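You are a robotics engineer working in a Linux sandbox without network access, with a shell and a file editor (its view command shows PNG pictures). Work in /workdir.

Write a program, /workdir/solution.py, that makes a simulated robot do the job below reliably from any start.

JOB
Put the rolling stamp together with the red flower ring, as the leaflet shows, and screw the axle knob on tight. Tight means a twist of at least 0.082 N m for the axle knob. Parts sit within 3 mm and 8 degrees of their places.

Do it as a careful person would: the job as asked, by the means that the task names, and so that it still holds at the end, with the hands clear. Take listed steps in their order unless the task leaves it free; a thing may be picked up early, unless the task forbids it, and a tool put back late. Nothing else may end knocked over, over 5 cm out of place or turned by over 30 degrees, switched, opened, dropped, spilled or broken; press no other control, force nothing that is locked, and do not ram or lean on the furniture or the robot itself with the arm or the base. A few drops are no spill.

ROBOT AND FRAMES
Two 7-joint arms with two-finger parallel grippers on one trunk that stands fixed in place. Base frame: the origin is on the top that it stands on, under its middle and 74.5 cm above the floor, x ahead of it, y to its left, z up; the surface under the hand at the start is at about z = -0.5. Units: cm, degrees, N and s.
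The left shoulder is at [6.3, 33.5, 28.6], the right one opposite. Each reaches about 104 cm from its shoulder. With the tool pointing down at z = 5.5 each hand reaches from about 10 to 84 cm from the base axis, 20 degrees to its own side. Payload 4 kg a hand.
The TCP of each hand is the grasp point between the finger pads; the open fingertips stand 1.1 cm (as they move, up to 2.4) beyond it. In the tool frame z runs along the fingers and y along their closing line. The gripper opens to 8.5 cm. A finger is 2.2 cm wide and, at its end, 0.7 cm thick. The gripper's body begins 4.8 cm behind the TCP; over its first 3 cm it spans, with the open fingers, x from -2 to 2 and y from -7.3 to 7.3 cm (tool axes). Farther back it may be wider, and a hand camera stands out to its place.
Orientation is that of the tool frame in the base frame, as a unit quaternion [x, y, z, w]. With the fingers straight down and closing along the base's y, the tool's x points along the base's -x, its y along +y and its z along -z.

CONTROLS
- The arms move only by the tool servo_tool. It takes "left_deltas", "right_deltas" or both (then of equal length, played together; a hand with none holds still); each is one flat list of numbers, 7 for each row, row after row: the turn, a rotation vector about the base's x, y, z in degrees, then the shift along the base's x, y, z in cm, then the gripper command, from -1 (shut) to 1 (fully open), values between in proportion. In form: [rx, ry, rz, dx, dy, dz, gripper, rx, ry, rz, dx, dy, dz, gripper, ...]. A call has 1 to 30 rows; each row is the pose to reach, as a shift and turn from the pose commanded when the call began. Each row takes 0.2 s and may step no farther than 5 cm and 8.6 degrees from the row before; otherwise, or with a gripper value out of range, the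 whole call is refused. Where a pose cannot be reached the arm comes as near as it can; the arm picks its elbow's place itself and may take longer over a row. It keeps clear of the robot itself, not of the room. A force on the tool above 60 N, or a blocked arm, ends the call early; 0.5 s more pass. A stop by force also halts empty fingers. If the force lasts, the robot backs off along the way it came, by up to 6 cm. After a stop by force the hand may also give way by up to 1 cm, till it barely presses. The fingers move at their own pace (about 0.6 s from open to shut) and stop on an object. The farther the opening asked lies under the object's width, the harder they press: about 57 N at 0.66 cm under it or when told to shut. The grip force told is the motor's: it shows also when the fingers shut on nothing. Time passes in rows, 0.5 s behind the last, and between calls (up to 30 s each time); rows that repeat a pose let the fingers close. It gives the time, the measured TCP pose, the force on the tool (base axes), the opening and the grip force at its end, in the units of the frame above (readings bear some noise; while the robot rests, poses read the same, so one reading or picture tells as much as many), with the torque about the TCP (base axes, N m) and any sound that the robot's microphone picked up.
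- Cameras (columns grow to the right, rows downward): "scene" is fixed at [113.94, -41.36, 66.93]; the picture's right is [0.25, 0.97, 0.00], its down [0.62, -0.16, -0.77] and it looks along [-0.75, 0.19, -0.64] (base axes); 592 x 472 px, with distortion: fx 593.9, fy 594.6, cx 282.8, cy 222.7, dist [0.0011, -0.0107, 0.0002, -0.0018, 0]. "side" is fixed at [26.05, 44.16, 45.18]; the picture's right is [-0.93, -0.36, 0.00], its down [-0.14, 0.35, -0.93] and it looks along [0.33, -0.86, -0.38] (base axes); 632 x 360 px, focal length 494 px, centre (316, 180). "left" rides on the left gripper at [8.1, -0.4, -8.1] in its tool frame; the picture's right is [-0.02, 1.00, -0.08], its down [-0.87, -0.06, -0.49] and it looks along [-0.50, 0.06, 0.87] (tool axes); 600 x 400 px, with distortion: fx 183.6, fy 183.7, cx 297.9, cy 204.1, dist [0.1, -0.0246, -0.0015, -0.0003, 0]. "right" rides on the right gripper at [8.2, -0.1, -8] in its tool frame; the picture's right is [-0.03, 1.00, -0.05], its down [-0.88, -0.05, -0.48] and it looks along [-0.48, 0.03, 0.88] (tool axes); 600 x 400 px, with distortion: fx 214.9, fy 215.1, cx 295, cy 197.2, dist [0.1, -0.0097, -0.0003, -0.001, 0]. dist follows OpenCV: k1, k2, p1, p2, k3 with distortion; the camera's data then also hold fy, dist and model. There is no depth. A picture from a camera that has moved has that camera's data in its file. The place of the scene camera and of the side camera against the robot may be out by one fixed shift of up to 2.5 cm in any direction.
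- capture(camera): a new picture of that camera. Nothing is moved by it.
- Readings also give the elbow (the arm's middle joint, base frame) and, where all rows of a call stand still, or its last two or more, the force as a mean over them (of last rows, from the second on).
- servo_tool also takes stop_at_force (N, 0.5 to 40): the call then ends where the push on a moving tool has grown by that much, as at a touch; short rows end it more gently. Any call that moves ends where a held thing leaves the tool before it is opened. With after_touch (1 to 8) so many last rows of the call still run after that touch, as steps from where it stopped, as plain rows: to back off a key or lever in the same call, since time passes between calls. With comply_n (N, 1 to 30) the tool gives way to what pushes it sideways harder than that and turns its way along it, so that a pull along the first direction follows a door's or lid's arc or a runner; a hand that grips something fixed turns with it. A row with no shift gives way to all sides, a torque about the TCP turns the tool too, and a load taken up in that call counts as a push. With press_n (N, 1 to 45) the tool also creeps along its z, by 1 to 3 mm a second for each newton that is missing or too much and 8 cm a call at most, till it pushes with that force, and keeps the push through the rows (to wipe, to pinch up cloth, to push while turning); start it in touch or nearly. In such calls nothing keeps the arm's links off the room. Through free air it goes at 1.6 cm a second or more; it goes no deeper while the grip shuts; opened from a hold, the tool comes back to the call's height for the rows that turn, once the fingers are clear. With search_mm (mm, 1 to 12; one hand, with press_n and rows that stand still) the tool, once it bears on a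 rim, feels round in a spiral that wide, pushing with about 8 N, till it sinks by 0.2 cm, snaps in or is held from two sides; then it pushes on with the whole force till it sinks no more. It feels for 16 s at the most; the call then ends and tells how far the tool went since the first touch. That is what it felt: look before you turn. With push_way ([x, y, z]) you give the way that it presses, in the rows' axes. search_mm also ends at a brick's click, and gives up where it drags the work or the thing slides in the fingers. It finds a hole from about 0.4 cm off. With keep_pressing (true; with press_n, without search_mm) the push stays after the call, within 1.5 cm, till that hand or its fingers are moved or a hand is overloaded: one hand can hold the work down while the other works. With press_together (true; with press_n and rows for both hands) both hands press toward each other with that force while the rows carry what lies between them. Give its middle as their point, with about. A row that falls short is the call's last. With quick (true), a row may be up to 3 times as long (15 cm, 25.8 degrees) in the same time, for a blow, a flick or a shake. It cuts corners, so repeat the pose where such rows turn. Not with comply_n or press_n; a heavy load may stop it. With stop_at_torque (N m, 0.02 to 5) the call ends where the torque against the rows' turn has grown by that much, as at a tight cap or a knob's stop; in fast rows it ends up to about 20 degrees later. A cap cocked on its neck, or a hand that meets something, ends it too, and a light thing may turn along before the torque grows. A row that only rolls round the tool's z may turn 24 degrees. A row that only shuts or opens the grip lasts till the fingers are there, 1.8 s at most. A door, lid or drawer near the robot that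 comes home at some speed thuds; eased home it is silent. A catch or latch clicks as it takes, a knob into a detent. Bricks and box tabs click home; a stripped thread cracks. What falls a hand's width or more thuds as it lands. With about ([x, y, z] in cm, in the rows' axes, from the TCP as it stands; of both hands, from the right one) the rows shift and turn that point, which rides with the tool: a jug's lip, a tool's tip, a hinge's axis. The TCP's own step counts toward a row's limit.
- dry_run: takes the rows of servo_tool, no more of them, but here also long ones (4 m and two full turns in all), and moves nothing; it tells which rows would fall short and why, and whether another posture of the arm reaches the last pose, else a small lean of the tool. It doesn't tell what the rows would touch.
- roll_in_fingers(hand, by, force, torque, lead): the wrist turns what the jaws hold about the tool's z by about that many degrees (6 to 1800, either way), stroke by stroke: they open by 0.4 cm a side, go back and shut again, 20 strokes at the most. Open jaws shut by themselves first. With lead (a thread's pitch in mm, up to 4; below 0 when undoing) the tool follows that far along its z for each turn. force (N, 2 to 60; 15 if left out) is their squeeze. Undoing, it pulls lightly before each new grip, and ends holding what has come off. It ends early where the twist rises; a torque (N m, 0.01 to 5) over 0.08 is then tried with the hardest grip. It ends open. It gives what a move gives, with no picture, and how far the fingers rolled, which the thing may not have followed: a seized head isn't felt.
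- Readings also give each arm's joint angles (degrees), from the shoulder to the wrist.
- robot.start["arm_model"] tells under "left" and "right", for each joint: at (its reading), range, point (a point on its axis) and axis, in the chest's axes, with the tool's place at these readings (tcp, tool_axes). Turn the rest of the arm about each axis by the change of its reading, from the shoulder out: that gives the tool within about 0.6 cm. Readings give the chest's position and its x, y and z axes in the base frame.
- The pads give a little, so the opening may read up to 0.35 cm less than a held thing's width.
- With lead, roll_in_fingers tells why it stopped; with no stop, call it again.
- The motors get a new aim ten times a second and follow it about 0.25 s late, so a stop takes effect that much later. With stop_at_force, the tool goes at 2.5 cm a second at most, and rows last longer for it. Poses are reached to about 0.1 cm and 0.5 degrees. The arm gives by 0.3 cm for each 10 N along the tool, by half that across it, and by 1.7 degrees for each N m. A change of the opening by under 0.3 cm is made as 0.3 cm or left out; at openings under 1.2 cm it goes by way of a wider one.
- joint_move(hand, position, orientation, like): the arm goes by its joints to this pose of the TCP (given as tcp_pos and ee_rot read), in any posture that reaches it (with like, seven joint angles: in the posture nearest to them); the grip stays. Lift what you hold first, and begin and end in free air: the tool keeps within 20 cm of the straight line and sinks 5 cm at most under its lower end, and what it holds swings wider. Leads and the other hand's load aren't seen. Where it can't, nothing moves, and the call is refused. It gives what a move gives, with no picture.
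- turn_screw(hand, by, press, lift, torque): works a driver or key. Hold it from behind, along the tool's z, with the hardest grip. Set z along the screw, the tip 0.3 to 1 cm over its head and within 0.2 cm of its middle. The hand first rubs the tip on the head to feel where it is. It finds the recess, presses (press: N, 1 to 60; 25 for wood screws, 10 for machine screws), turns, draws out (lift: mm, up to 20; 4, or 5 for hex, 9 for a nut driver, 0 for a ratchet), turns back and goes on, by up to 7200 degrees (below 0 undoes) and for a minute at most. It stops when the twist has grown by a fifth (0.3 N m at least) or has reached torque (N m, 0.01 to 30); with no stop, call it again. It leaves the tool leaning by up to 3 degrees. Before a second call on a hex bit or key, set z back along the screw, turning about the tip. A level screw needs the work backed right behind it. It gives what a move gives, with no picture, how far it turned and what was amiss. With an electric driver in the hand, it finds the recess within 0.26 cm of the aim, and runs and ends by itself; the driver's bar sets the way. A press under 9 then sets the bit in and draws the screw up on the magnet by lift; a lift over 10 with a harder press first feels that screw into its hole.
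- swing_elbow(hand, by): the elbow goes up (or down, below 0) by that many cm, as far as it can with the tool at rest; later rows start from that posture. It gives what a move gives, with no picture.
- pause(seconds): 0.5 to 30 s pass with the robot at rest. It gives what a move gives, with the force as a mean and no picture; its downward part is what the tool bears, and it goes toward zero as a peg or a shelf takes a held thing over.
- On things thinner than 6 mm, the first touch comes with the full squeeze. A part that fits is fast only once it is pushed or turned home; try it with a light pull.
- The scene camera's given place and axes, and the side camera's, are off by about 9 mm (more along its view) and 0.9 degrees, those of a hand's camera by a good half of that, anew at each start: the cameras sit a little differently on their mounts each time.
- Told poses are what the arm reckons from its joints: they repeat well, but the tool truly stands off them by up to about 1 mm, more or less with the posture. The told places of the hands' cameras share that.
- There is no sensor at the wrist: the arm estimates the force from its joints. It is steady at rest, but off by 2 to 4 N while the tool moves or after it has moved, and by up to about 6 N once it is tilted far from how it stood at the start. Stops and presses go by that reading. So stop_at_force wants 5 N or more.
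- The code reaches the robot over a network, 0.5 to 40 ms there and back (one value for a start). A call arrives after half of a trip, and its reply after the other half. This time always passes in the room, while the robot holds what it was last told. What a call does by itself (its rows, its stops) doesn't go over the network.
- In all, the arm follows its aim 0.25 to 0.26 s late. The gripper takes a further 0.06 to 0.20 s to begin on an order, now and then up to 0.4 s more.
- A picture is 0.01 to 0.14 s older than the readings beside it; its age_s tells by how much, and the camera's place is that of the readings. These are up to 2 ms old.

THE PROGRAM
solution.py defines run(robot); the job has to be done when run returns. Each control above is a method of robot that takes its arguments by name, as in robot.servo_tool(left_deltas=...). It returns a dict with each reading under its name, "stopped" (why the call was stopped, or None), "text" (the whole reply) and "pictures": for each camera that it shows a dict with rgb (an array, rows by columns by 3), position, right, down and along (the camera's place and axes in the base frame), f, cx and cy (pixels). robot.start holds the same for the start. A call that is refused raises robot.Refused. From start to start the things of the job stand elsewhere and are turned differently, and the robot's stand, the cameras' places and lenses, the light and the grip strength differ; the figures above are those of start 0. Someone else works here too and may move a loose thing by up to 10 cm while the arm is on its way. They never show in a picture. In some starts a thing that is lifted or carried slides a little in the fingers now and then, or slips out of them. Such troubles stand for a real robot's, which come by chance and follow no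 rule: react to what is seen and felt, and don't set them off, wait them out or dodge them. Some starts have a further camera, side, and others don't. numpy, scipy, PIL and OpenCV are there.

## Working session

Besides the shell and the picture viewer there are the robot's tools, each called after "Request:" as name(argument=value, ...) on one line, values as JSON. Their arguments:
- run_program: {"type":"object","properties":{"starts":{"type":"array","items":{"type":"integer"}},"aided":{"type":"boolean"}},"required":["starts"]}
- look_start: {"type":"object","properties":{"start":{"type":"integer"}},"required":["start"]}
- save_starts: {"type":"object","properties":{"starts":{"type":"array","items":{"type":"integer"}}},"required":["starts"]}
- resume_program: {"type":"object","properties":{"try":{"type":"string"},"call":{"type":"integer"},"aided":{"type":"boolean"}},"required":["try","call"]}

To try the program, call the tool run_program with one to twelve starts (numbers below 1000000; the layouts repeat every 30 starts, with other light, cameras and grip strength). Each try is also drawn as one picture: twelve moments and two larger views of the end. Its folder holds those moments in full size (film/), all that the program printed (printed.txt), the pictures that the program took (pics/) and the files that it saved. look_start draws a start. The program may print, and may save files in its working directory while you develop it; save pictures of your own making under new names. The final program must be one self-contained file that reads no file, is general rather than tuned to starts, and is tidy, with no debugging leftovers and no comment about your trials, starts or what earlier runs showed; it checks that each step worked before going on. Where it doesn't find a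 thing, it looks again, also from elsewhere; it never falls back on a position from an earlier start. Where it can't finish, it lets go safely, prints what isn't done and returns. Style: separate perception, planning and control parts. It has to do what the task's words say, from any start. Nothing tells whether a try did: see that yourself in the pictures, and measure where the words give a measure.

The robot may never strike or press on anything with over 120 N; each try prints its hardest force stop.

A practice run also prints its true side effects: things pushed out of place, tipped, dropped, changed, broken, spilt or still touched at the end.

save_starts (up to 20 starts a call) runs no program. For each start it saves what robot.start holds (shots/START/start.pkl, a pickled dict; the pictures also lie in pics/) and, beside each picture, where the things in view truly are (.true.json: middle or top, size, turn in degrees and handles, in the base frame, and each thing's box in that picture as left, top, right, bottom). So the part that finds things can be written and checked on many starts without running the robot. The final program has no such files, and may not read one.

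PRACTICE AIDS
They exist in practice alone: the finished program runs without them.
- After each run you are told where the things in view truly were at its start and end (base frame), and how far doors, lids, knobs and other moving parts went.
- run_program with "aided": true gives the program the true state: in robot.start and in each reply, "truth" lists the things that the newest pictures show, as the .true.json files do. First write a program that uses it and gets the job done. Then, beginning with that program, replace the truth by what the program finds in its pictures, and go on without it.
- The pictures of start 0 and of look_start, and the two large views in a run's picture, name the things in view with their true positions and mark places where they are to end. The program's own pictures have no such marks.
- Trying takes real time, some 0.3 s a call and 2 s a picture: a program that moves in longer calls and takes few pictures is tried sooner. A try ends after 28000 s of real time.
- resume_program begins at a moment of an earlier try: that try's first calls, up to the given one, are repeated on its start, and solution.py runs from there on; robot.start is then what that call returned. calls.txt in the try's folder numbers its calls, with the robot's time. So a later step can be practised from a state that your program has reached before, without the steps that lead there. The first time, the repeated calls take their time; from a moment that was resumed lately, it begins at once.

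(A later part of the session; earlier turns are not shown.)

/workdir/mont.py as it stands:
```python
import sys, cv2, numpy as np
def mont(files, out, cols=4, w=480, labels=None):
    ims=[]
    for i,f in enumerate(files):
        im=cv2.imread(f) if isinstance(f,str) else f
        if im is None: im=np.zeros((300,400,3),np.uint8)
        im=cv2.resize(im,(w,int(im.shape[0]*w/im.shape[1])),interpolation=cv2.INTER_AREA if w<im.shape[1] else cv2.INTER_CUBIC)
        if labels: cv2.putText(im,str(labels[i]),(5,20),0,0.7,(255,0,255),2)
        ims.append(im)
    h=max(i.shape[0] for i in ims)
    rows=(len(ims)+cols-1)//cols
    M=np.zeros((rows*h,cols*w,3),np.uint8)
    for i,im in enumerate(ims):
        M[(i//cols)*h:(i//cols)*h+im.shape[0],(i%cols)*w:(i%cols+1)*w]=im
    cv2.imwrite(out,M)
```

```bash
cd /workdir; ls runs/003_start0 runs/003_start0/pics | head -70; head -c 9000 runs/003_start0/printed.txt; head -20 runs/003_start0/calls.txt
```

```text
runs/003_start0:
calls.txt
film
film.png
log.pkl
pics
printed.txt
solution.py

runs/003_start0/pics:
000_left.json
000_left.png
000_right.json
000_right.png
000_scene.json
000_scene.png
000_side.json
000_side.png
002_right.json
002_right.png
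006_right.json
006_right.png
008_right.json
008_right.png
010_right.json
010_right.png
014_right.json
014_right.png
017_right.json
017_right.png
019_right.json
019_right.png
023_right.json
023_right.png
027_right.json
027_right.png
029_right.json
029_right.png
032_right.json
032_right.png
036_right.json
036_right.png
038_right.json
038_right.png
042_right.json
042_right.png
045_right.json
045_right.png
047_right.json
047_right.png
051_right.json
051_right.png
054_right.json
054_right.png
057_right.json
057_right.png
059_right.json
059_right.png
062_right.json
062_right.png
065_right.json
065_right.png
/workdir/runs/003_start0 3.13.15 (main, Aug  5 2026, 12:25:43) [GCC 15.3.0] True ['Refused', '__class__', '__copy__', '__deepcopy__', '__delattr__', '__dict__', '__dir__', '__doc__', '__eq__', '__firstlineno__', '__format__', '__ge__', '__getattr__', '__getattribute__', '__getstate__', '__gt__', '__hash__', '__init__', '__init_subclass__', '__le__', '__lt__', '__module__', '__ne__', '__new__', '__reduce__', '__reduce_ex__', '__repr__', '__setattr__', '__sizeof__', '__static_attributes__', '__str__', '__subclasshook__', '__weakref__', '_answer', '_n', 'start']
[{'name': 'roller handle', 'centre': [52.4, -22.5, 3.5], 'size': [19.7, 4.4, 6.7], 'yaw': 109.0, 'tilt': 0, 'foot_top_z': [0.2, 6.8]}, {'name': 'spacer', 'centre': [66.9, -46.3, 0.7], 'size': [2.2, 2.1, 1.0], 'yaw': 84.0, 'tilt': 0, 'foot_top_z': [0.2, 1.2]}, {'name': 'roller drum', 'centre': [34.6, -14.4, 1.7], 'size': [4.9, 4.9, 3.1], 'yaw': -53.0, 'tilt': 0, 'foot_top_z': [0.2, 3.3]}, {'name': 'flower ring', 'centre': [42.9, -33.2, 1.5], 'size': [5.3, 5.3, 2.6], 'yaw': -170.0, 'tilt': 0, 'foot_top_z': [0.2, 2.8]}, {'name': 'side disc', 'centre': [25.9, -19.9, 0.8], 'size': [4.9, 4.9, 1.2], 'yaw': 165.0, 'tilt': 0, 'foot_top_z':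 [0.2, 1.4]}, {'name': 'axle knob', 'centre': [67.2, -32.6, 0.8], 'size': [2.8, 2.8, 1.3], 'yaw': -97.0, 'tilt': 0, 'foot_top_z': [0.2, 1.5]}, {'name': 'rolling stamp leaflet', 'centre': [33.9, -54.2, 12.7], 'size': [42.0, 19.3, 26.5], 'yaw': 137.0, 'tilt': 0, 'foot_top_z': [-0.5, 26.0]}, {'name': 'dot ring', 'centre': [57.4, -48.9, 1.5], 'size': [5.3, 5.3, 2.6], 'yaw': 130.0, 'tilt': 0, 'foot_top_z': [0.2, 2.8]}, {'name': 'project board', 'centre': [51.9, -31.4, -0.2], 'size': [55.0, 26.0, 0.7], 'yaw': 130.0, 'tilt': 0, 'foot_top_z': [-0.5, 0.2]}]
right [ 50 -28  30] [49.97, -28.09, 30.05] [0.0, 1.0, 0.0, 0.0] None [29.7, 20.4, 33.8, 85.4, -11.4, 77.6, -175.2] []
clock: 2.5
left_tcp_pos: [45.86, 3.22, 36.09]
left_ee_rot: [0.0, 1.0, 0.0, 0.0]
left_force: [0.5, -0.1, -0.3]
left_torque: [0.02, 0.1, 0.03]
left_gripper_width: 8.52
left_gripper_force: 0.0
left_joint angles: [29.5, 26.5, -12.7, 62.8, 5.6, 91.2, 139.2]
left_elbow: [22.5, 24.28, 66.29]
right_tcp_pos: [49.97, -28.09, 30.05]
right_ee_rot: [0.0, 1.0, 0.0, 0.0]
right_force: [-0.7, 0.5, -0.3]
right_torque: [-0.09, -0.19, -0.02]
right_gripper_width: 8.52
right_gripper_force: 0.1
right_joint angles: [29.7, 20.4, 33.8, 85.4, -11.4, 77.6, -175.2]
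right_elbow: [19.4, -26.1, 67.92]
right joints allow a turn about the tool's z of: [0.0, -360.0]
chest position: [-0.01, 0.01, 28.56]
chest axes: [[1.0, 0.0, 0.0], [0.0, 1.0, 0.0], [0.0, 0.0, 1.0]]
{'stopped': None, 'clock': 2.5, 'left_tcp_pos': [45.86, 3.22, 36.09], 'left_ee_rot': [0.0, 1.0, 0.0, 0.0], 'left_force': [0.5, -0.1, -0.3], 'left_torque': [0.02, 0.1, 0.03], 'left_gripper_width': 8.52, 'left_gripper_force': 0.0, 'left_joint angles': [29.5, 26.5, -12.7, 62.8, 5.6, 91.2, 139.2], 'left_elbow': [22.5, 24.28, 66.29], 'right_tcp_pos': [49.97, -28.09, 30.05], 'right_ee_rot': [0.0, 1.0, 0.0, 0.0], 'right_force': [-0.7, 0.5, -0.3], 'right_torque': [-0.09, -0.19, -0.02], 'right_gripper_width': 8.52, 'right_gripper_force': 0.1, 'right_joint angles': [29.7, 20.4, 33.8, 85.4, -11.4, 77.6, -175.2], 'right_elbow': [19.4, -26.1, 67.92], "right joints allow a turn about the tool's z of": [0.0, -360.0], 'chest position': [-0.01, 0.01, 28.56], 'chest axes': [[1.0, 0.0, 0.0], [0.0, 1.0, 0.0], [0.0, 0.0, 1.0]], 'truth': [{'name': 'roller handle', 'centre': [52.4, -22.5, 3.5], 'size': [19.7, 4.4, 6.7], 'yaw': 109.0, 'tilt': 0, 'foot_top_z': [0.2, 6.8]}, {'name': 'spacer', 'centre': [66.9, -46.3, 0.7], 'size': [2.2, 2.1, 1.0], 'yaw': 84.0, 'tilt': 0, 'foot_top_z': [0.2, 1.2]}, {'name': 'roller drum', 'centre': [34.6, -14.4, 1.7], 'size': [4.9, 4.9, 3.1], 'yaw': -53.0, 'tilt': 0, 'foot_top_z': [0.2, 3.3]}, {'name': 'flower ring', 'centre': [42.9, -33.2, 1.5], 'size': [5.3, 5.3, 2.6], 'yaw': -170.0, 'tilt': 0, 'foot_top_z': [0.2, 2.8]}, {'name': 'side disc', 'centre': [25.9, -19.9, 0.8], 'size': [4.9, 4.9, 1.2], 'yaw': 165.0, 'tilt': 0, 'foot_top_z': [0.2, 1.4]}, {'name': 'axle knob', 'centre': [67.2, -32.6, 0.8], 'size': [2.8, 2.8, 1.3], 'yaw': -97.0, 'tilt': 0, 'foot_top_z': [0.2, 1.5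]}, {'name': 'project board', 'centre': [51.9, -31.4, -0.2], 'size': [55.0, 26.0, 0.7], 'yaw': 130.0, 'tilt': 0, 'foot_top_z': [-0.5, 0.2]}, {'name': 'dot ring', 'centre': [57.4, -48.9, 1.5], 'size': [5.3, 5.3, 2.6], 'yaw': 130.0, 'tilt': 0, 'foot_top_z': [0.2, 2.8]}, {'name': 'rolling stamp leaflet', 'centre': [33.9, -54.2, 12.7], 'size': [42.0, 19.3, 26.5], 'yaw': 137.0, 'tilt': 0, 'foot_top_z': [-0.5, 26.0]}]}
taken
{'stopped': None, 'taken': '', 'truth': [{'name': 'roller handle', 'centre': [52.4, -22.5, 3.5], 'size': [19.7, 4.4, 6.7], 'yaw': 109.0, 'tilt': 0, 'foot_top_z': [0.2, 6.8]}, {'name': 'spacer', 'centre': [66.9, -46.3, 0.7], 'size': [2.2, 2.1, 1.0], 'yaw': 84.0, 'tilt': 0, 'foot_top_z': [0.2, 1.2]}, {'name': 'roller drum', 'centre': [34.6, -14.4, 1.7], 'size': [4.9, 4.9, 3.1], 'yaw': -53.0, 'tilt': 0, 'foot_top_z': [0.2, 3.3]}, {'name': 'flower ring', 'centre': [42.9, -33.2, 1.5], 'size': [5.3, 5.3, 2.6], 'yaw': -170.0, 'tilt': 0, 'foot_top_z': [0.2, 2.8]}, {'name': 'side disc', 'centre': [25.9, -19.9, 0.8], 'size': [4.9, 4.9, 1.2], 'yaw': 165.0, 'tilt': 0, 'foot_top_z': [0.2, 1.4]}, {'name': 'axle knob', 'centre': [67.2, -32.6, 0.8], 'size': [2.8, 2.8, 1.3], 'yaw': -97.0, 'tilt': 0, 'foot_top_z': [0.2, 1.5]}, {'name': 'project board', 'centre': [51.9, -31.4, -0.2], 'size': [55.0, 26.0, 0.7], 'yaw': 130.0, 'tilt': 0, 'foot_top_z': [-0.5, 0.2]}, {'name': 'dot ring', 'centre': [57.4, -48.9, 1.5], 'size': [5.3, 5.3, 2.6], 'yaw': 130.0, 'tilt': 0, 'foot_top_z': [0.2, 2.8]}, {'name': 'rolling stamp leaflet', 'centre': [33.9, -54.2, 12.7], 'size': [42.0, 19.3, 26.5], 'yaw': 137.0, 'tilt': 0, 'foot_top_z': [-0.5, 26.0]}]}
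{'stopped': None, 'text': 'right hand would fall short: row 1 (row 1: joint 7 at its end (1 is at the shoulder); short by 26.6 cm and 0.0 degrees; no clear posture reaches the last pose from here)', 'right hand would fall short': 'row 1 (row 1: joint 7 at its end (1 is at the shoulder); short by 26.6 cm and 0.0 degrees; no clear posture reaches the last pose from here)', 'truth': [{'name': 'roller handle', 'centre': [52.4, -22.5, 3.5], 'size': [19.7, 4.4, 6.7], 'yaw': 109.0, 'tilt': 0, 'foot_top_z': [0.2, 6.8]}, {'name': 'spacer', 'centre': [66.9, -46.3, 0.7], 'size': [2.2, 2.1, 1.0], 'yaw': 84.0, 'tilt': 0, 'foot_top_z': [0.2, 1.2]}, {'name': 'roller drum', 'centre': [34.6, -14.4, 1.7], 'size': [4.9, 4.9, 3.1], 'yaw': -53.0, 'tilt': 0, 'foot_top_z': [0.2, 3.3]}, {'name': 'flower ring', 'centre': [42.9, -33.2, 1.5], 'size': [5.3, 5.3, 2.6], 'yaw': -170.0, 'tilt': 0, 'foot_top_z': [0.2, 2.8]}, {'name': 'side disc', 'centre': [25.9, -19.9, 0.8], 'size': [4.9, 4.9, 1.2], 'yaw': 165.0, 'tilt': 0, 'foot_top_z': [0.2, 1.4]}, {'name': 'axle knob', 'centre': [67.2, -32.6, 0.8], 'size': [2.8, 2.8, 1.3], 'yaw': -97.0, 'tilt': 0, 'foot_top_z': [0.2, 1.5]}, {'name': 'project board', 'centre': [51.9, -31.4, -0.2], 'size': [55.0, 26.0, 0.7], 'yaw': 130.0, 'tilt': 0, 'foot_top_z': [-0.5, 0.2]}, {'name': 'dot ring', 'centre': [57.4, -48.9, 1.5], 'size': [5.3, 5.3, 2.6], 'yaw': 130.0, 'tilt': 0, 'foot_top_z': [0.2, 2.8]}, {'name': 'rolling stamp leaflet', 'centre': [33.9, -54.2, 12.7], 'size': [42.0, 19.3, 26.5], 'yaw': 137.0, 'tilt': 0, 'foot_top_z': [-0.5, 26.0]}], 'pictures': {}}
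clock: 12.4
left_tcp_pos: [45.86, 3.22, 36.09]
left_ee_rot: [0.0, 1.0, 0.0, 0.0]
left_force: [0.4, 0.0, -0.1]
left_torque: [0.02, 0.1, 0.03]
left_gripper_width: 8.52
left_gripper_force: 0.1
left_joint angles: [29.5, 26.5, -12.7, 62.8, 5.6, 91.2, 139.2]
left_elbow: [22.5, 24.28, 66.29]
right_tcp_pos: [50.05, -27.97, 25.05]
right_ee_rot: [1.0, -0.002, -0.002, 0.0]
right_force: [-0.1, 0.2, -0.4]
right_torque: [-0.01, -0.11, 0.09]
right_gripper_width: 8.52
right_gripper_force: 0.1
right_joint angles: [4.1, 21.4, -3.1, 90.7, 1.2, 68.1, -7.6]
right_elbow: [21.29, -32.41, 67.79]
chest position: [-0.01, 0.01, 28.56]
chest axes: [[1.0, 0.0, 0.0], [0.0, 1.0, 0.0], [0.0, 0.0, 1.0]]
right [ 66.9 -46.3  14. ] [66.91, -46.36, 14.04] [0.965, 0.261, -0.001, 0.001] None [-15.4, 51.2, -7.0, 57.8, 5.9, 71.3, 39.4] []
right [ 66.9 -46.3   2. ] [66.96, -46.33, 2.05] [0.966, 0.26, 0.001, 0.002] None [-15.1, 59.2, -6.2, 64.2, 6.7, 56.6, 38.4] []
right [ 63.51 -48.26  14.  ] [63.49, -48.26, 14.04] [0.943, 0.254, 0.209, -0.052] None [-39.4, 41.0, -23.5, 89.1, -7.1, 36.9, 58.6] []
right [ 63.51 -48.26   5.  ] [63.53, -48.27, 5.01] [0.942, 0.253, 0.211, -0.057] None [-39.8, 50.2, -23.8, 92.2, -6.3, 25.8, 61.8] []
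right [ 63.51 -48.26  14.  ] [63.51, -48.31, 14.06] [0.943, 0.253, 0.21, -0.056] None [-40.0, 41.4, -24.1, 88.7, -7.0, 37.3, 58.5] []
right [ 67.2 -32.6  14. ] [67.16, -32.58, 14.06] [0.966, 0.258, 0.0, 0.001] None [-2.8, 49.4, -6.9, 61.6, 5.6, 69.3, 26.2] []
right [ 67.2 -32.6   2.3] [67.27, -32.63, 2.32] [0.966, 0.2581 2.5 s servo_tool
2 2.5 s capture
3 2.5 s dry_run
4 12.4 s joint_move
5 12.4 s capture
6 14.3 s servo_tool
7 14.3 s capture
8 15.7 s servo_tool
9 15.7 s capture
10 17.1 s servo_tool
11 18.2 s servo_tool
12 18.2 s capture
13 19.4 s servo_tool
14 21.0 s servo_tool
15 21.0 s capture
16 22.1 s servo_tool
17 22.1 s capture
18 24.2 s servo_tool
19 26.1 s servo_tool
20 26.1 s capture
```

```bash
cd /workdir; python3 -c "
from mont import *
import pickle
L=pickle.load(open('runs/003_start0/log.pkl','rb'))
ims=[r['pictures']['right']['rgb'][...,::-1].copy() for t,r in L]
mont(ims[1:13],'v/a.png',cols=3,w=600,labels=[t for t,r in L][1:13])
"
```

```text
(no output)
```

View /workdir/v/a.png

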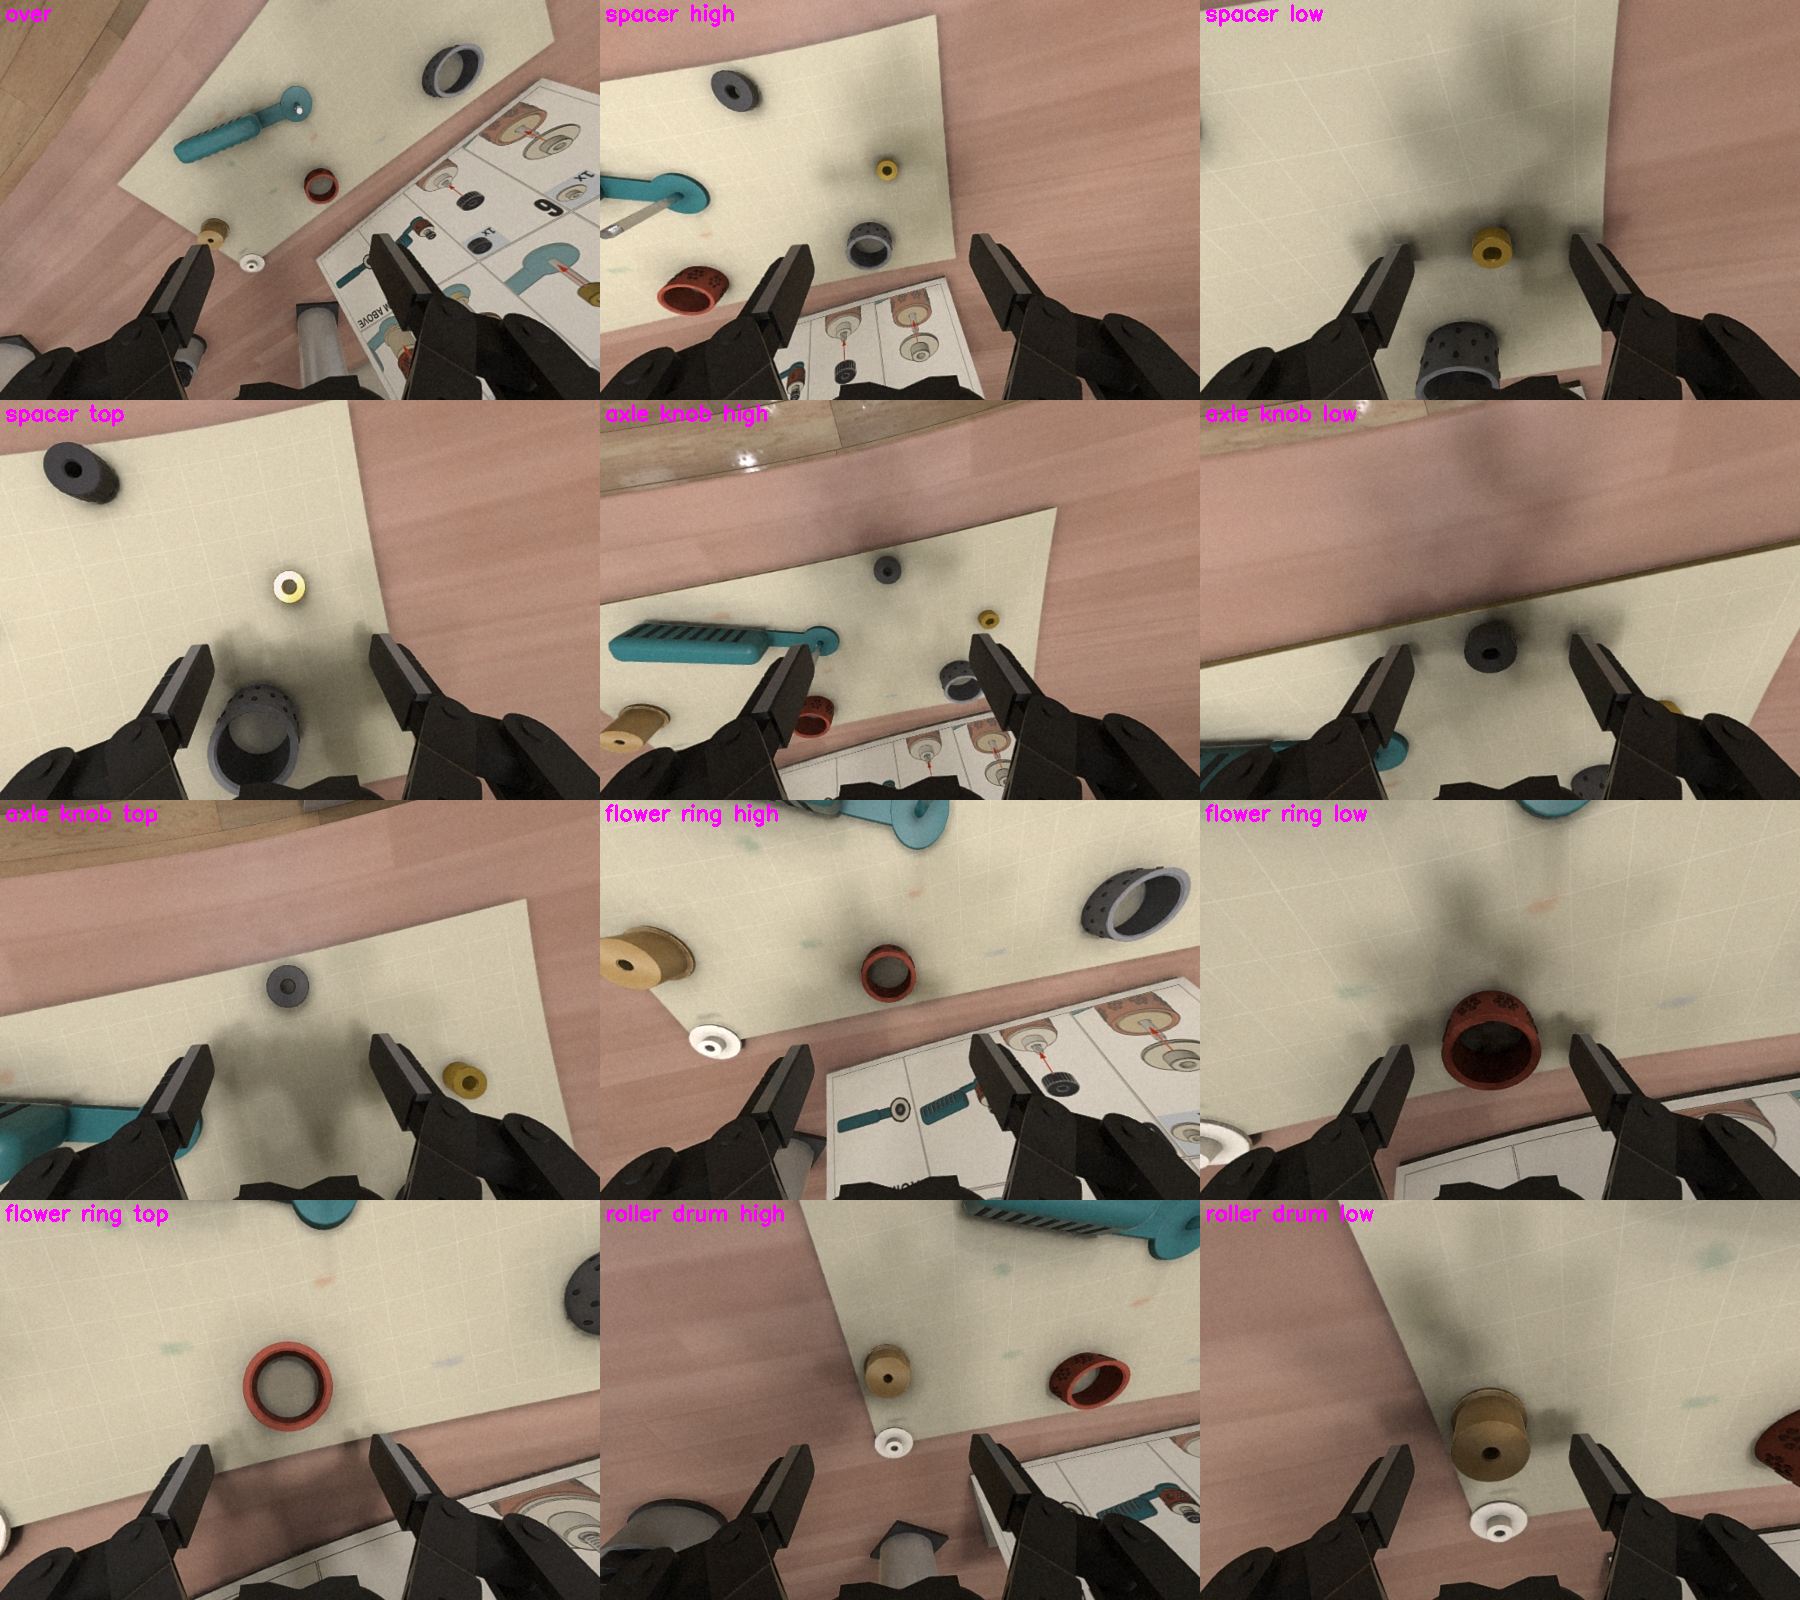

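```bash
cd /workdir; cat > devlib.py <<'E'
import numpy as np, pickle
from scipy.spatial.transform import Rotation as Rot
def down(yaw, tilt=0):
    return Rot.from_euler('z', yaw, degrees=True)*Rot.from_euler('y', -tilt, degrees=True)*Rot.from_quat([1,0,0,0])
class Dev:
    def __init__(s, robot, h):
        s.robot=robot; s.h=h; s.r=robot.start; s.log=[]; s.sync(); s.g=1.0
        s.truth={t['name']:t for t in robot.start.get('truth',[])}
    def sync(s):
        s.p=np.array(s.r[s.h+'_tcp_pos']); s.R=Rot.from_quat(s.r[s.h+'_ee_rot'])
    def upd(s,r):
        for t in r.get('truth',[]): s.truth[t['name']]=t
    def show(s,tag=''):
        r=s.r;h=s.h
        print(tag,'t',r['clock'],'p',r[h+'_tcp_pos'],'F',r[h+'_force'],'T',r[h+'_torque'],'w',r[h+'_gripper_width'],r[h+'_gripper_force'],'q',r[h+'_joint angles'],r['stopped'])
    def extra(s):
        std=('clock','left_','right_','chest','left joints','right joints')
        print('   ',[l for l in s.r['text'].split('\n') if not l.startswith(std)])
    def move(s,p=None,R=None,g=None,step=4,rstep=8,hold=0,**kw):
        p=s.p if p is None else np.array(p,float); R=s.R if R is None else R
        if g is not None: s.g=g
        rv=(R*s.R.inv()).as_rotvec(degrees=True); d=p-s.p
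        n=int(max(np.linalg.norm(rv)/rstep,np.linalg.norm(d)/step))+1
        rows=[]
        for i in list(range(1,n+1))+[n]*hold: rows+=[*(rv*i/n),*(d*i/n),s.g]
        s.r=s.robot.servo_tool(**{s.h+'_deltas':[float(x) for x in rows]},**kw); s.upd(s.r)
        s.p,s.R=p,R
        if s.r['stopped'] or 'press_n' in kw or np.linalg.norm(np.array(s.r[s.h+'_tcp_pos'])-p)>0.5: s.sync(); s.show('resync'); s.extra()
        return s.r
    def jump(s,p,R,like=(0,20,0,90,0,70,0)):
        s.r=s.robot.joint_move(hand=s.h,position=[float(x) for x in p],orientation=list(R.as_quat()),like=list(like)); s.upd(s.r)
        s.p,s.R=np.array(p,float),R
    def snap(s,tag,cam=None):
        cam=cam or s.h
        r=s.robot.capture(camera=cam); s.upd(r)
        e=dict(tag=tag,pic=r['pictures'][cam],r={k:v for k,v in s.r.items() if k not in('pictures','truth')},truth=dict(s.truth),h=s.h,cmd=(s.p.copy(),s.R.as_quat()))
        s.log.append(e); return e
    def save(s): pickle.dump(s.log,open('log.pkl','wb'))
    def axle(s):
        t=s.truth['roller handle']; a=np.radians(t['yaw'])
        return np.array(t['centre'][:2])-7.65*np.array([np.cos(a),np.sin(a)])
E
cat > solution.py <<'E'
import sys; sys.path.insert(0,'/workdir')
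from devlib import *
def run(robot):
    d=Dev(robot,'left')
    d.jump([50,30,28],down(0)); d.show(); d.snap('over')
    for name in ['spacer','axle knob','flower ring','roller drum','side disc','axle']:
        if name=='axle':
            c=d.axle(); top=d.truth['roller handle']['foot_top_z'][1]
        else:
            c=np.array(d.truth[name]['centre']); top=d.truth[name]['foot_top_z'][1]
        d.move([c[0],c[1],14],down(0))
        for yaw in (-70,0,70):
            for dx,dz in ((-3,3.2),(0,1.8)):
                R=down(yaw); p=np.array([c[0],c[1],top+dz])+R.apply([dx,0,0])
                if name not in('axle',): p[2]=max(p[2],5.5)
                if name in ('axle knob',): p[2]=max(p[2],6.5)
                d.move([p[0],p[1],max(p[2],9)],R); d.move(p,R,hold=2); d.snap(name)
                d.move([p[0],p[1],max(p[2],9)],R)
        d.move([c[0],c[1],14],down(0))
    c=d.axle()
    d.move([c[0],c[1],14],down(50))
    R=down(50,-20); d.move([c[0],c[1],9],R,hold=2); d.snap('axle side')
    d.move([c[0],c[1],7],R,hold=2); d.snap('axle side')
    d.move([c[0],c[1],14],down(50))
    t=d.truth['roller handle']['centre']
    d.move([t[0],t[1],14],down(123),hold=2); d.snap('handle')
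    d.move([t[0],t[1],10],down(123),hold=2); d.snap('handle')
    d.move([t[0],t[1],14],down(33),hold=2); d.snap('handle')
    d.move([t[0],t[1],14],down(-57),hold=2); d.snap('handle')
    d.move([62,16,14],down(0)); d.move([62,16,4],down(0))
    for w in (8.5,7,6,5,4,3,2,1,0):
        d.move([62,16,3.2],g=w/4.25-1,hold=5); d.snap(f'finger {w}')
        d.move([62,16,0.5],step=0.1,stop_at_force=6); d.r=robot.pause(seconds=0.5); d.show(f'touch {w}')
    d.move([62,16,14],g=1)
    d.move([55,14,20],down(96,-30),hold=2); d.snap('leaflet')
    d.move([55,14,30],down(96,-30),hold=2); d.snap('leaflet')
    d.snap('scene','scene'); d.snap('side','side')
    d.save()
E
```

```text
(no output)
```

Request:
run_program(starts=[9], aided=true)

```text
start 9: the program ran to its end; ended at 236 s after 217 calls; force stops 0; side effects: none; picture: runs/004_start9/film.png
truly, at the start (base frame, cm): roller handle middle [51.2, 24.1, 3.7], turned -147.0 degrees; spacer middle [65.7, 26.5, 0.9], turned 113.0 degrees; roller drum middle [71.4, 36.0, 1.9], turned -125.0 degrees; flower ring middle [34.1, 29.6, 1.7], turned 38.0 degrees; side disc middle [54.1, 10.7, 1.0], turned 56.0 degrees; axle knob middle [51.0, 32.9, 1.0], turned 131.0 degrees; rolling stamp leaflet middle [53.8, -5.0, 13.0], turned -174.0 degrees; project board middle [54.3, 22.2, 0.0], turned -172.0 degrees
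truly, at the end (base frame, cm): roller handle middle [51.2, 24.1, 3.7], turned -147.0 degrees; spacer middle [65.7, 26.5, 0.9], turned 113.0 degrees; roller drum middle [71.4, 36.0, 1.9], turned -125.0 degrees; flower ring middle [34.1, 29.6, 1.7], turned 38.0 degrees; side disc middle [54.1, 10.7, 1.0], turned 56.0 degrees; axle knob middle [51.0, 32.9, 1.0], turned 131.0 degrees; rolling stamp leaflet middle [53.8, -5.0, 13.0], turned -174.0 degrees; project board middle [54.3, 22.2, 0.0], turned -172.0 degrees; dot ring middle [72.1, 17.5, 1.7], turned -172.0 degrees
 0.21, 0.15] w 4.04 0.0 q [22.7, 54.2, 11.7, 75.0, -12.1, 52.0, -8.2] None
resync t 213.9 p [61.95, 15.95, 2.78] F [1.1, 1.5, 1.7] T [-0.29, 0.21, 0.08] w 3.04 0.0 q [22.8, 54.0, 11.6, 75.1, -12.0, 52.1, -8.4] stopped in row 9 (left hand): the force on the tool changed by as much as was asked; the commanded pose now lies on the row's line, as far along as the tool got
    ["stopped in row 9 (left hand): the force on the tool changed by as much as was asked; the commanded pose now lies on the row's line, as far along as the tool got"]
touch 3 t 214.9 p [61.96, 15.95, 2.78] F [1.6, 1.4, 1.3] T [-0.29, 0.25, 0.09] w 3.04 0.1 q [22.8, 54.0, 11.6, 75.1, -12.0, 52.1, -8.4] None
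resync t 218.8 p [62.02, 16.05, 2.86] F [-0.3, -0.9, 0.9] T [0.05, 0.1, 0.1] w 2.04 0.1 q [22.7, 54.0, 11.6, 75.0, -12.0, 52.2, -8.3] stopped in row 8 (left hand): the force on the tool changed by as much as was asked; the commanded pose now lies on the row's line, as far along as the tool got
    ["stopped in row 8 (left hand): the force on the tool changed by as much as was asked; the commanded pose now lies on the row's line, as far along as the tool got"]
touch 2 t 219.8 p [62.04, 16.05, 2.86] F [-0.1, -0.9, 0.5] T [0.03, 0.06, 0.11] w 2.04 0.0 q [22.7, 54.0, 11.6, 75.0, -12.0, 52.2, -8.3] None
resync t 223.6 p [61.98, 15.99, 2.86] F [-1.5, 0.0, 0.5] T [0.03, 0.04, 0.05] w 1.04 0.1 q [22.7, 54.0, 11.5, 75.0, -11.9, 52.2, -8.4] stopped in row 8 (left hand): the force on the tool changed by as much as was asked; the commanded pose now lies on the row's line, as far along as the tool got
    ["stopped in row 8 (left hand): the force on the tool changed by as much as was asked; the commanded pose now lies on the row's line, as far along as the tool got"]
touch 1 t 224.6 p [61.99, 15.98, 2.86] F [-1.4, -0.2, -0.2] T [0.04, 0.02, 0.06] w 1.04 0.0 q [22.7, 54.0, 11.5, 75.0, -11.9, 52.2, -8.4] None
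resync t 228.3 p [62.04, 16.03, 2.83] F [0.6, 0.9, 1.7] T [-0.12, 0.2, 0.09] w 0.0 62.0 q [22.6, 54.1, 11.5, 74.9, -11.9, 52.2, -8.4] stopped in row 7 (left hand): the force on the tool changed by as much as was asked; the commanded pose now lies on the row's line, as far along as the tool got
    ["stopped in row 7 (left hand): the force on the tool changed by as much as was asked; the commanded pose now lies on the row's line, as far along as the tool got"]
touch 0 t 229.3 p [62.06, 16.03, 2.83] F [1.0, 0.9, 1.2] T [-0.13, 0.18, 0.09] w 0.0 51.6 q [22.6, 54.1, 11.5, 74.9, -11.9, 52.2, -8.4] None
```

```bash
cd /workdir; grep -E "^touch" runs/004_start9/printed.txt | cut -c1-150; grep -c resync runs/004_start9/printed.txt; python3 -c "
from mont import *
import pickle
L=pickle.load(open('runs/004_start9/log.pkl','rb'))
print([(i,e['tag']) for i,e in enumerate(L)])
print(L[0]['truth']['project board'])
sel=[31,32,37,38,39,40,41,52,53]
mont([L[i]['pic']['rgb'][...,::-1].copy() for i in sel],'v/a.png',cols=3,w=600,labels=[str(i)+L[i]['tag'] for i in sel])
ims=[L[i]['pic']['rgb'][130:330,200:400,::-1].copy() for i in (2,8,14,20,26,32,37,38)]
mont(ims,'v/b.png',cols=4,w=500)
"
```

```text
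touch 8.5 t 186.9 p [62.03, 16.02, 1.53] F [1.7, 2.3, 2.3] T [-0.25, 0.22, 0.22] w 8.53 0.1 q [22.9, 55.2, 11.9, 75.3, -12.6, 50.8, -8.1] None
touch 7 t 193.7 p [61.96, 16.0, 2.07] F [0.5, 0.3, 0.9] T [0.15, 0.06, 0.15] w 7.04 0.4 q [22.9, 54.7, 11.8, 75.3, -12.4, 51.3, -8.2] None
touch 6 t 199.6 p [62.05, 15.96, 2.29] F [0.8, 1.0, 0.9] T [-0.11, 0.16, 0.16] w 6.04 0.7 q [22.8, 54.5, 11.7, 75.0, -12.3, 51.7, -8.3] None
touch 5 t 205.0 p [62.01, 15.96, 2.54] F [-0.3, -0.2, 1.6] T [0.03, -0.06, 0.12] w 5.04 0.0 q [22.8, 54.3, 11.7, 75.1, -12.2, 51.8, -8.3] None
touch 4 t 209.9 p [62.04, 16.05, 2.69] F [0.8, 0.7, 2.9] T [-0.03, 0.21, 0.15] w 4.04 0.0 q [22.7, 54.2, 11.7, 75.0, -12.1, 52.0, -8.2] None
touch 3 t 214.9 p [61.96, 15.95, 2.78] F [1.6, 1.4, 1.3] T [-0.29, 0.25, 0.09] w 3.04 0.1 q [22.8, 54.0, 11.6, 75.1, -12.0, 52.1, -8.4] None
touch 2 t 219.8 p [62.04, 16.05, 2.86] F [-0.1, -0.9, 0.5] T [0.03, 0.06, 0.11] w 2.04 0.0 q [22.7, 54.0, 11.6, 75.0, -12.0, 52.2, -8.3] None
touch 1 t 224.6 p [61.99, 15.98, 2.86] F [-1.4, -0.2, -0.2] T [0.04, 0.02, 0.06] w 1.04 0.0 q [22.7, 54.0, 11.5, 75.0, -11.9, 52.2, -8.4] None
touch 0 t 229.3 p [62.06, 16.03, 2.83] F [1.0, 0.9, 1.2] T [-0.13, 0.18, 0.09] w 0.0 51.6 q [22.6, 54.1, 11.5, 74.9, -11.9, 52.2, -8.4] None
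9
[(0, 'over'), (1, 'spacer'), (2, 'spacer'), (3, 'spacer'), (4, 'spacer'), (5, 'spacer'), (6, 'spacer'), (7, 'axle knob'), (8, 'axle knob'), (9, 'axle knob'), (10, 'axle knob'), (11, 'axle knob'), (12, 'axle knob'), (13, 'flower ring'), (14, 'flower ring'), (15, 'flower ring'), (16, 'flower ring'), (17, 'flower ring'), (18, 'flower ring'), (19, 'roller drum'), (20, 'roller drum'), (21, 'roller drum'), (22, 'roller drum'), (23, 'roller drum'), (24, 'roller drum'), (25, 'side disc'), (26, 'side disc'), (27, 'side disc'), (28, 'side disc'), (29, 'side disc'), (30, 'side disc'), (31, 'axle'), (32, 'axle'), (33, 'axle'), (34, 'axle'), (35, 'axle'), (36, 'axle'), (37, 'axle side'), (38, 'axle side'), (39, 'handle'), (40, 'handle'), (41, 'handle'), (42, 'handle'), (43, 'finger 8.5'), (44, 'finger 7'), (45, 'finger 6'), (46, 'finger 5'), (47, 'finger 4'), (48, 'finger 3'), (49, 'finger 2'), (50, 'finger 1'), (51, 'finger 0'), (52, 'leaflet'), (53, 'leaflet'), (54, 'scene'), (55, 'side')]
{'name': 'project board', 'centre': [54.3, 22.2, 0.0], 'size': [55.0, 26.0, 0.7], 'yaw': -172.0, 'tilt': 0, 'foot_top_z': [-0.3, 0.4]}
```

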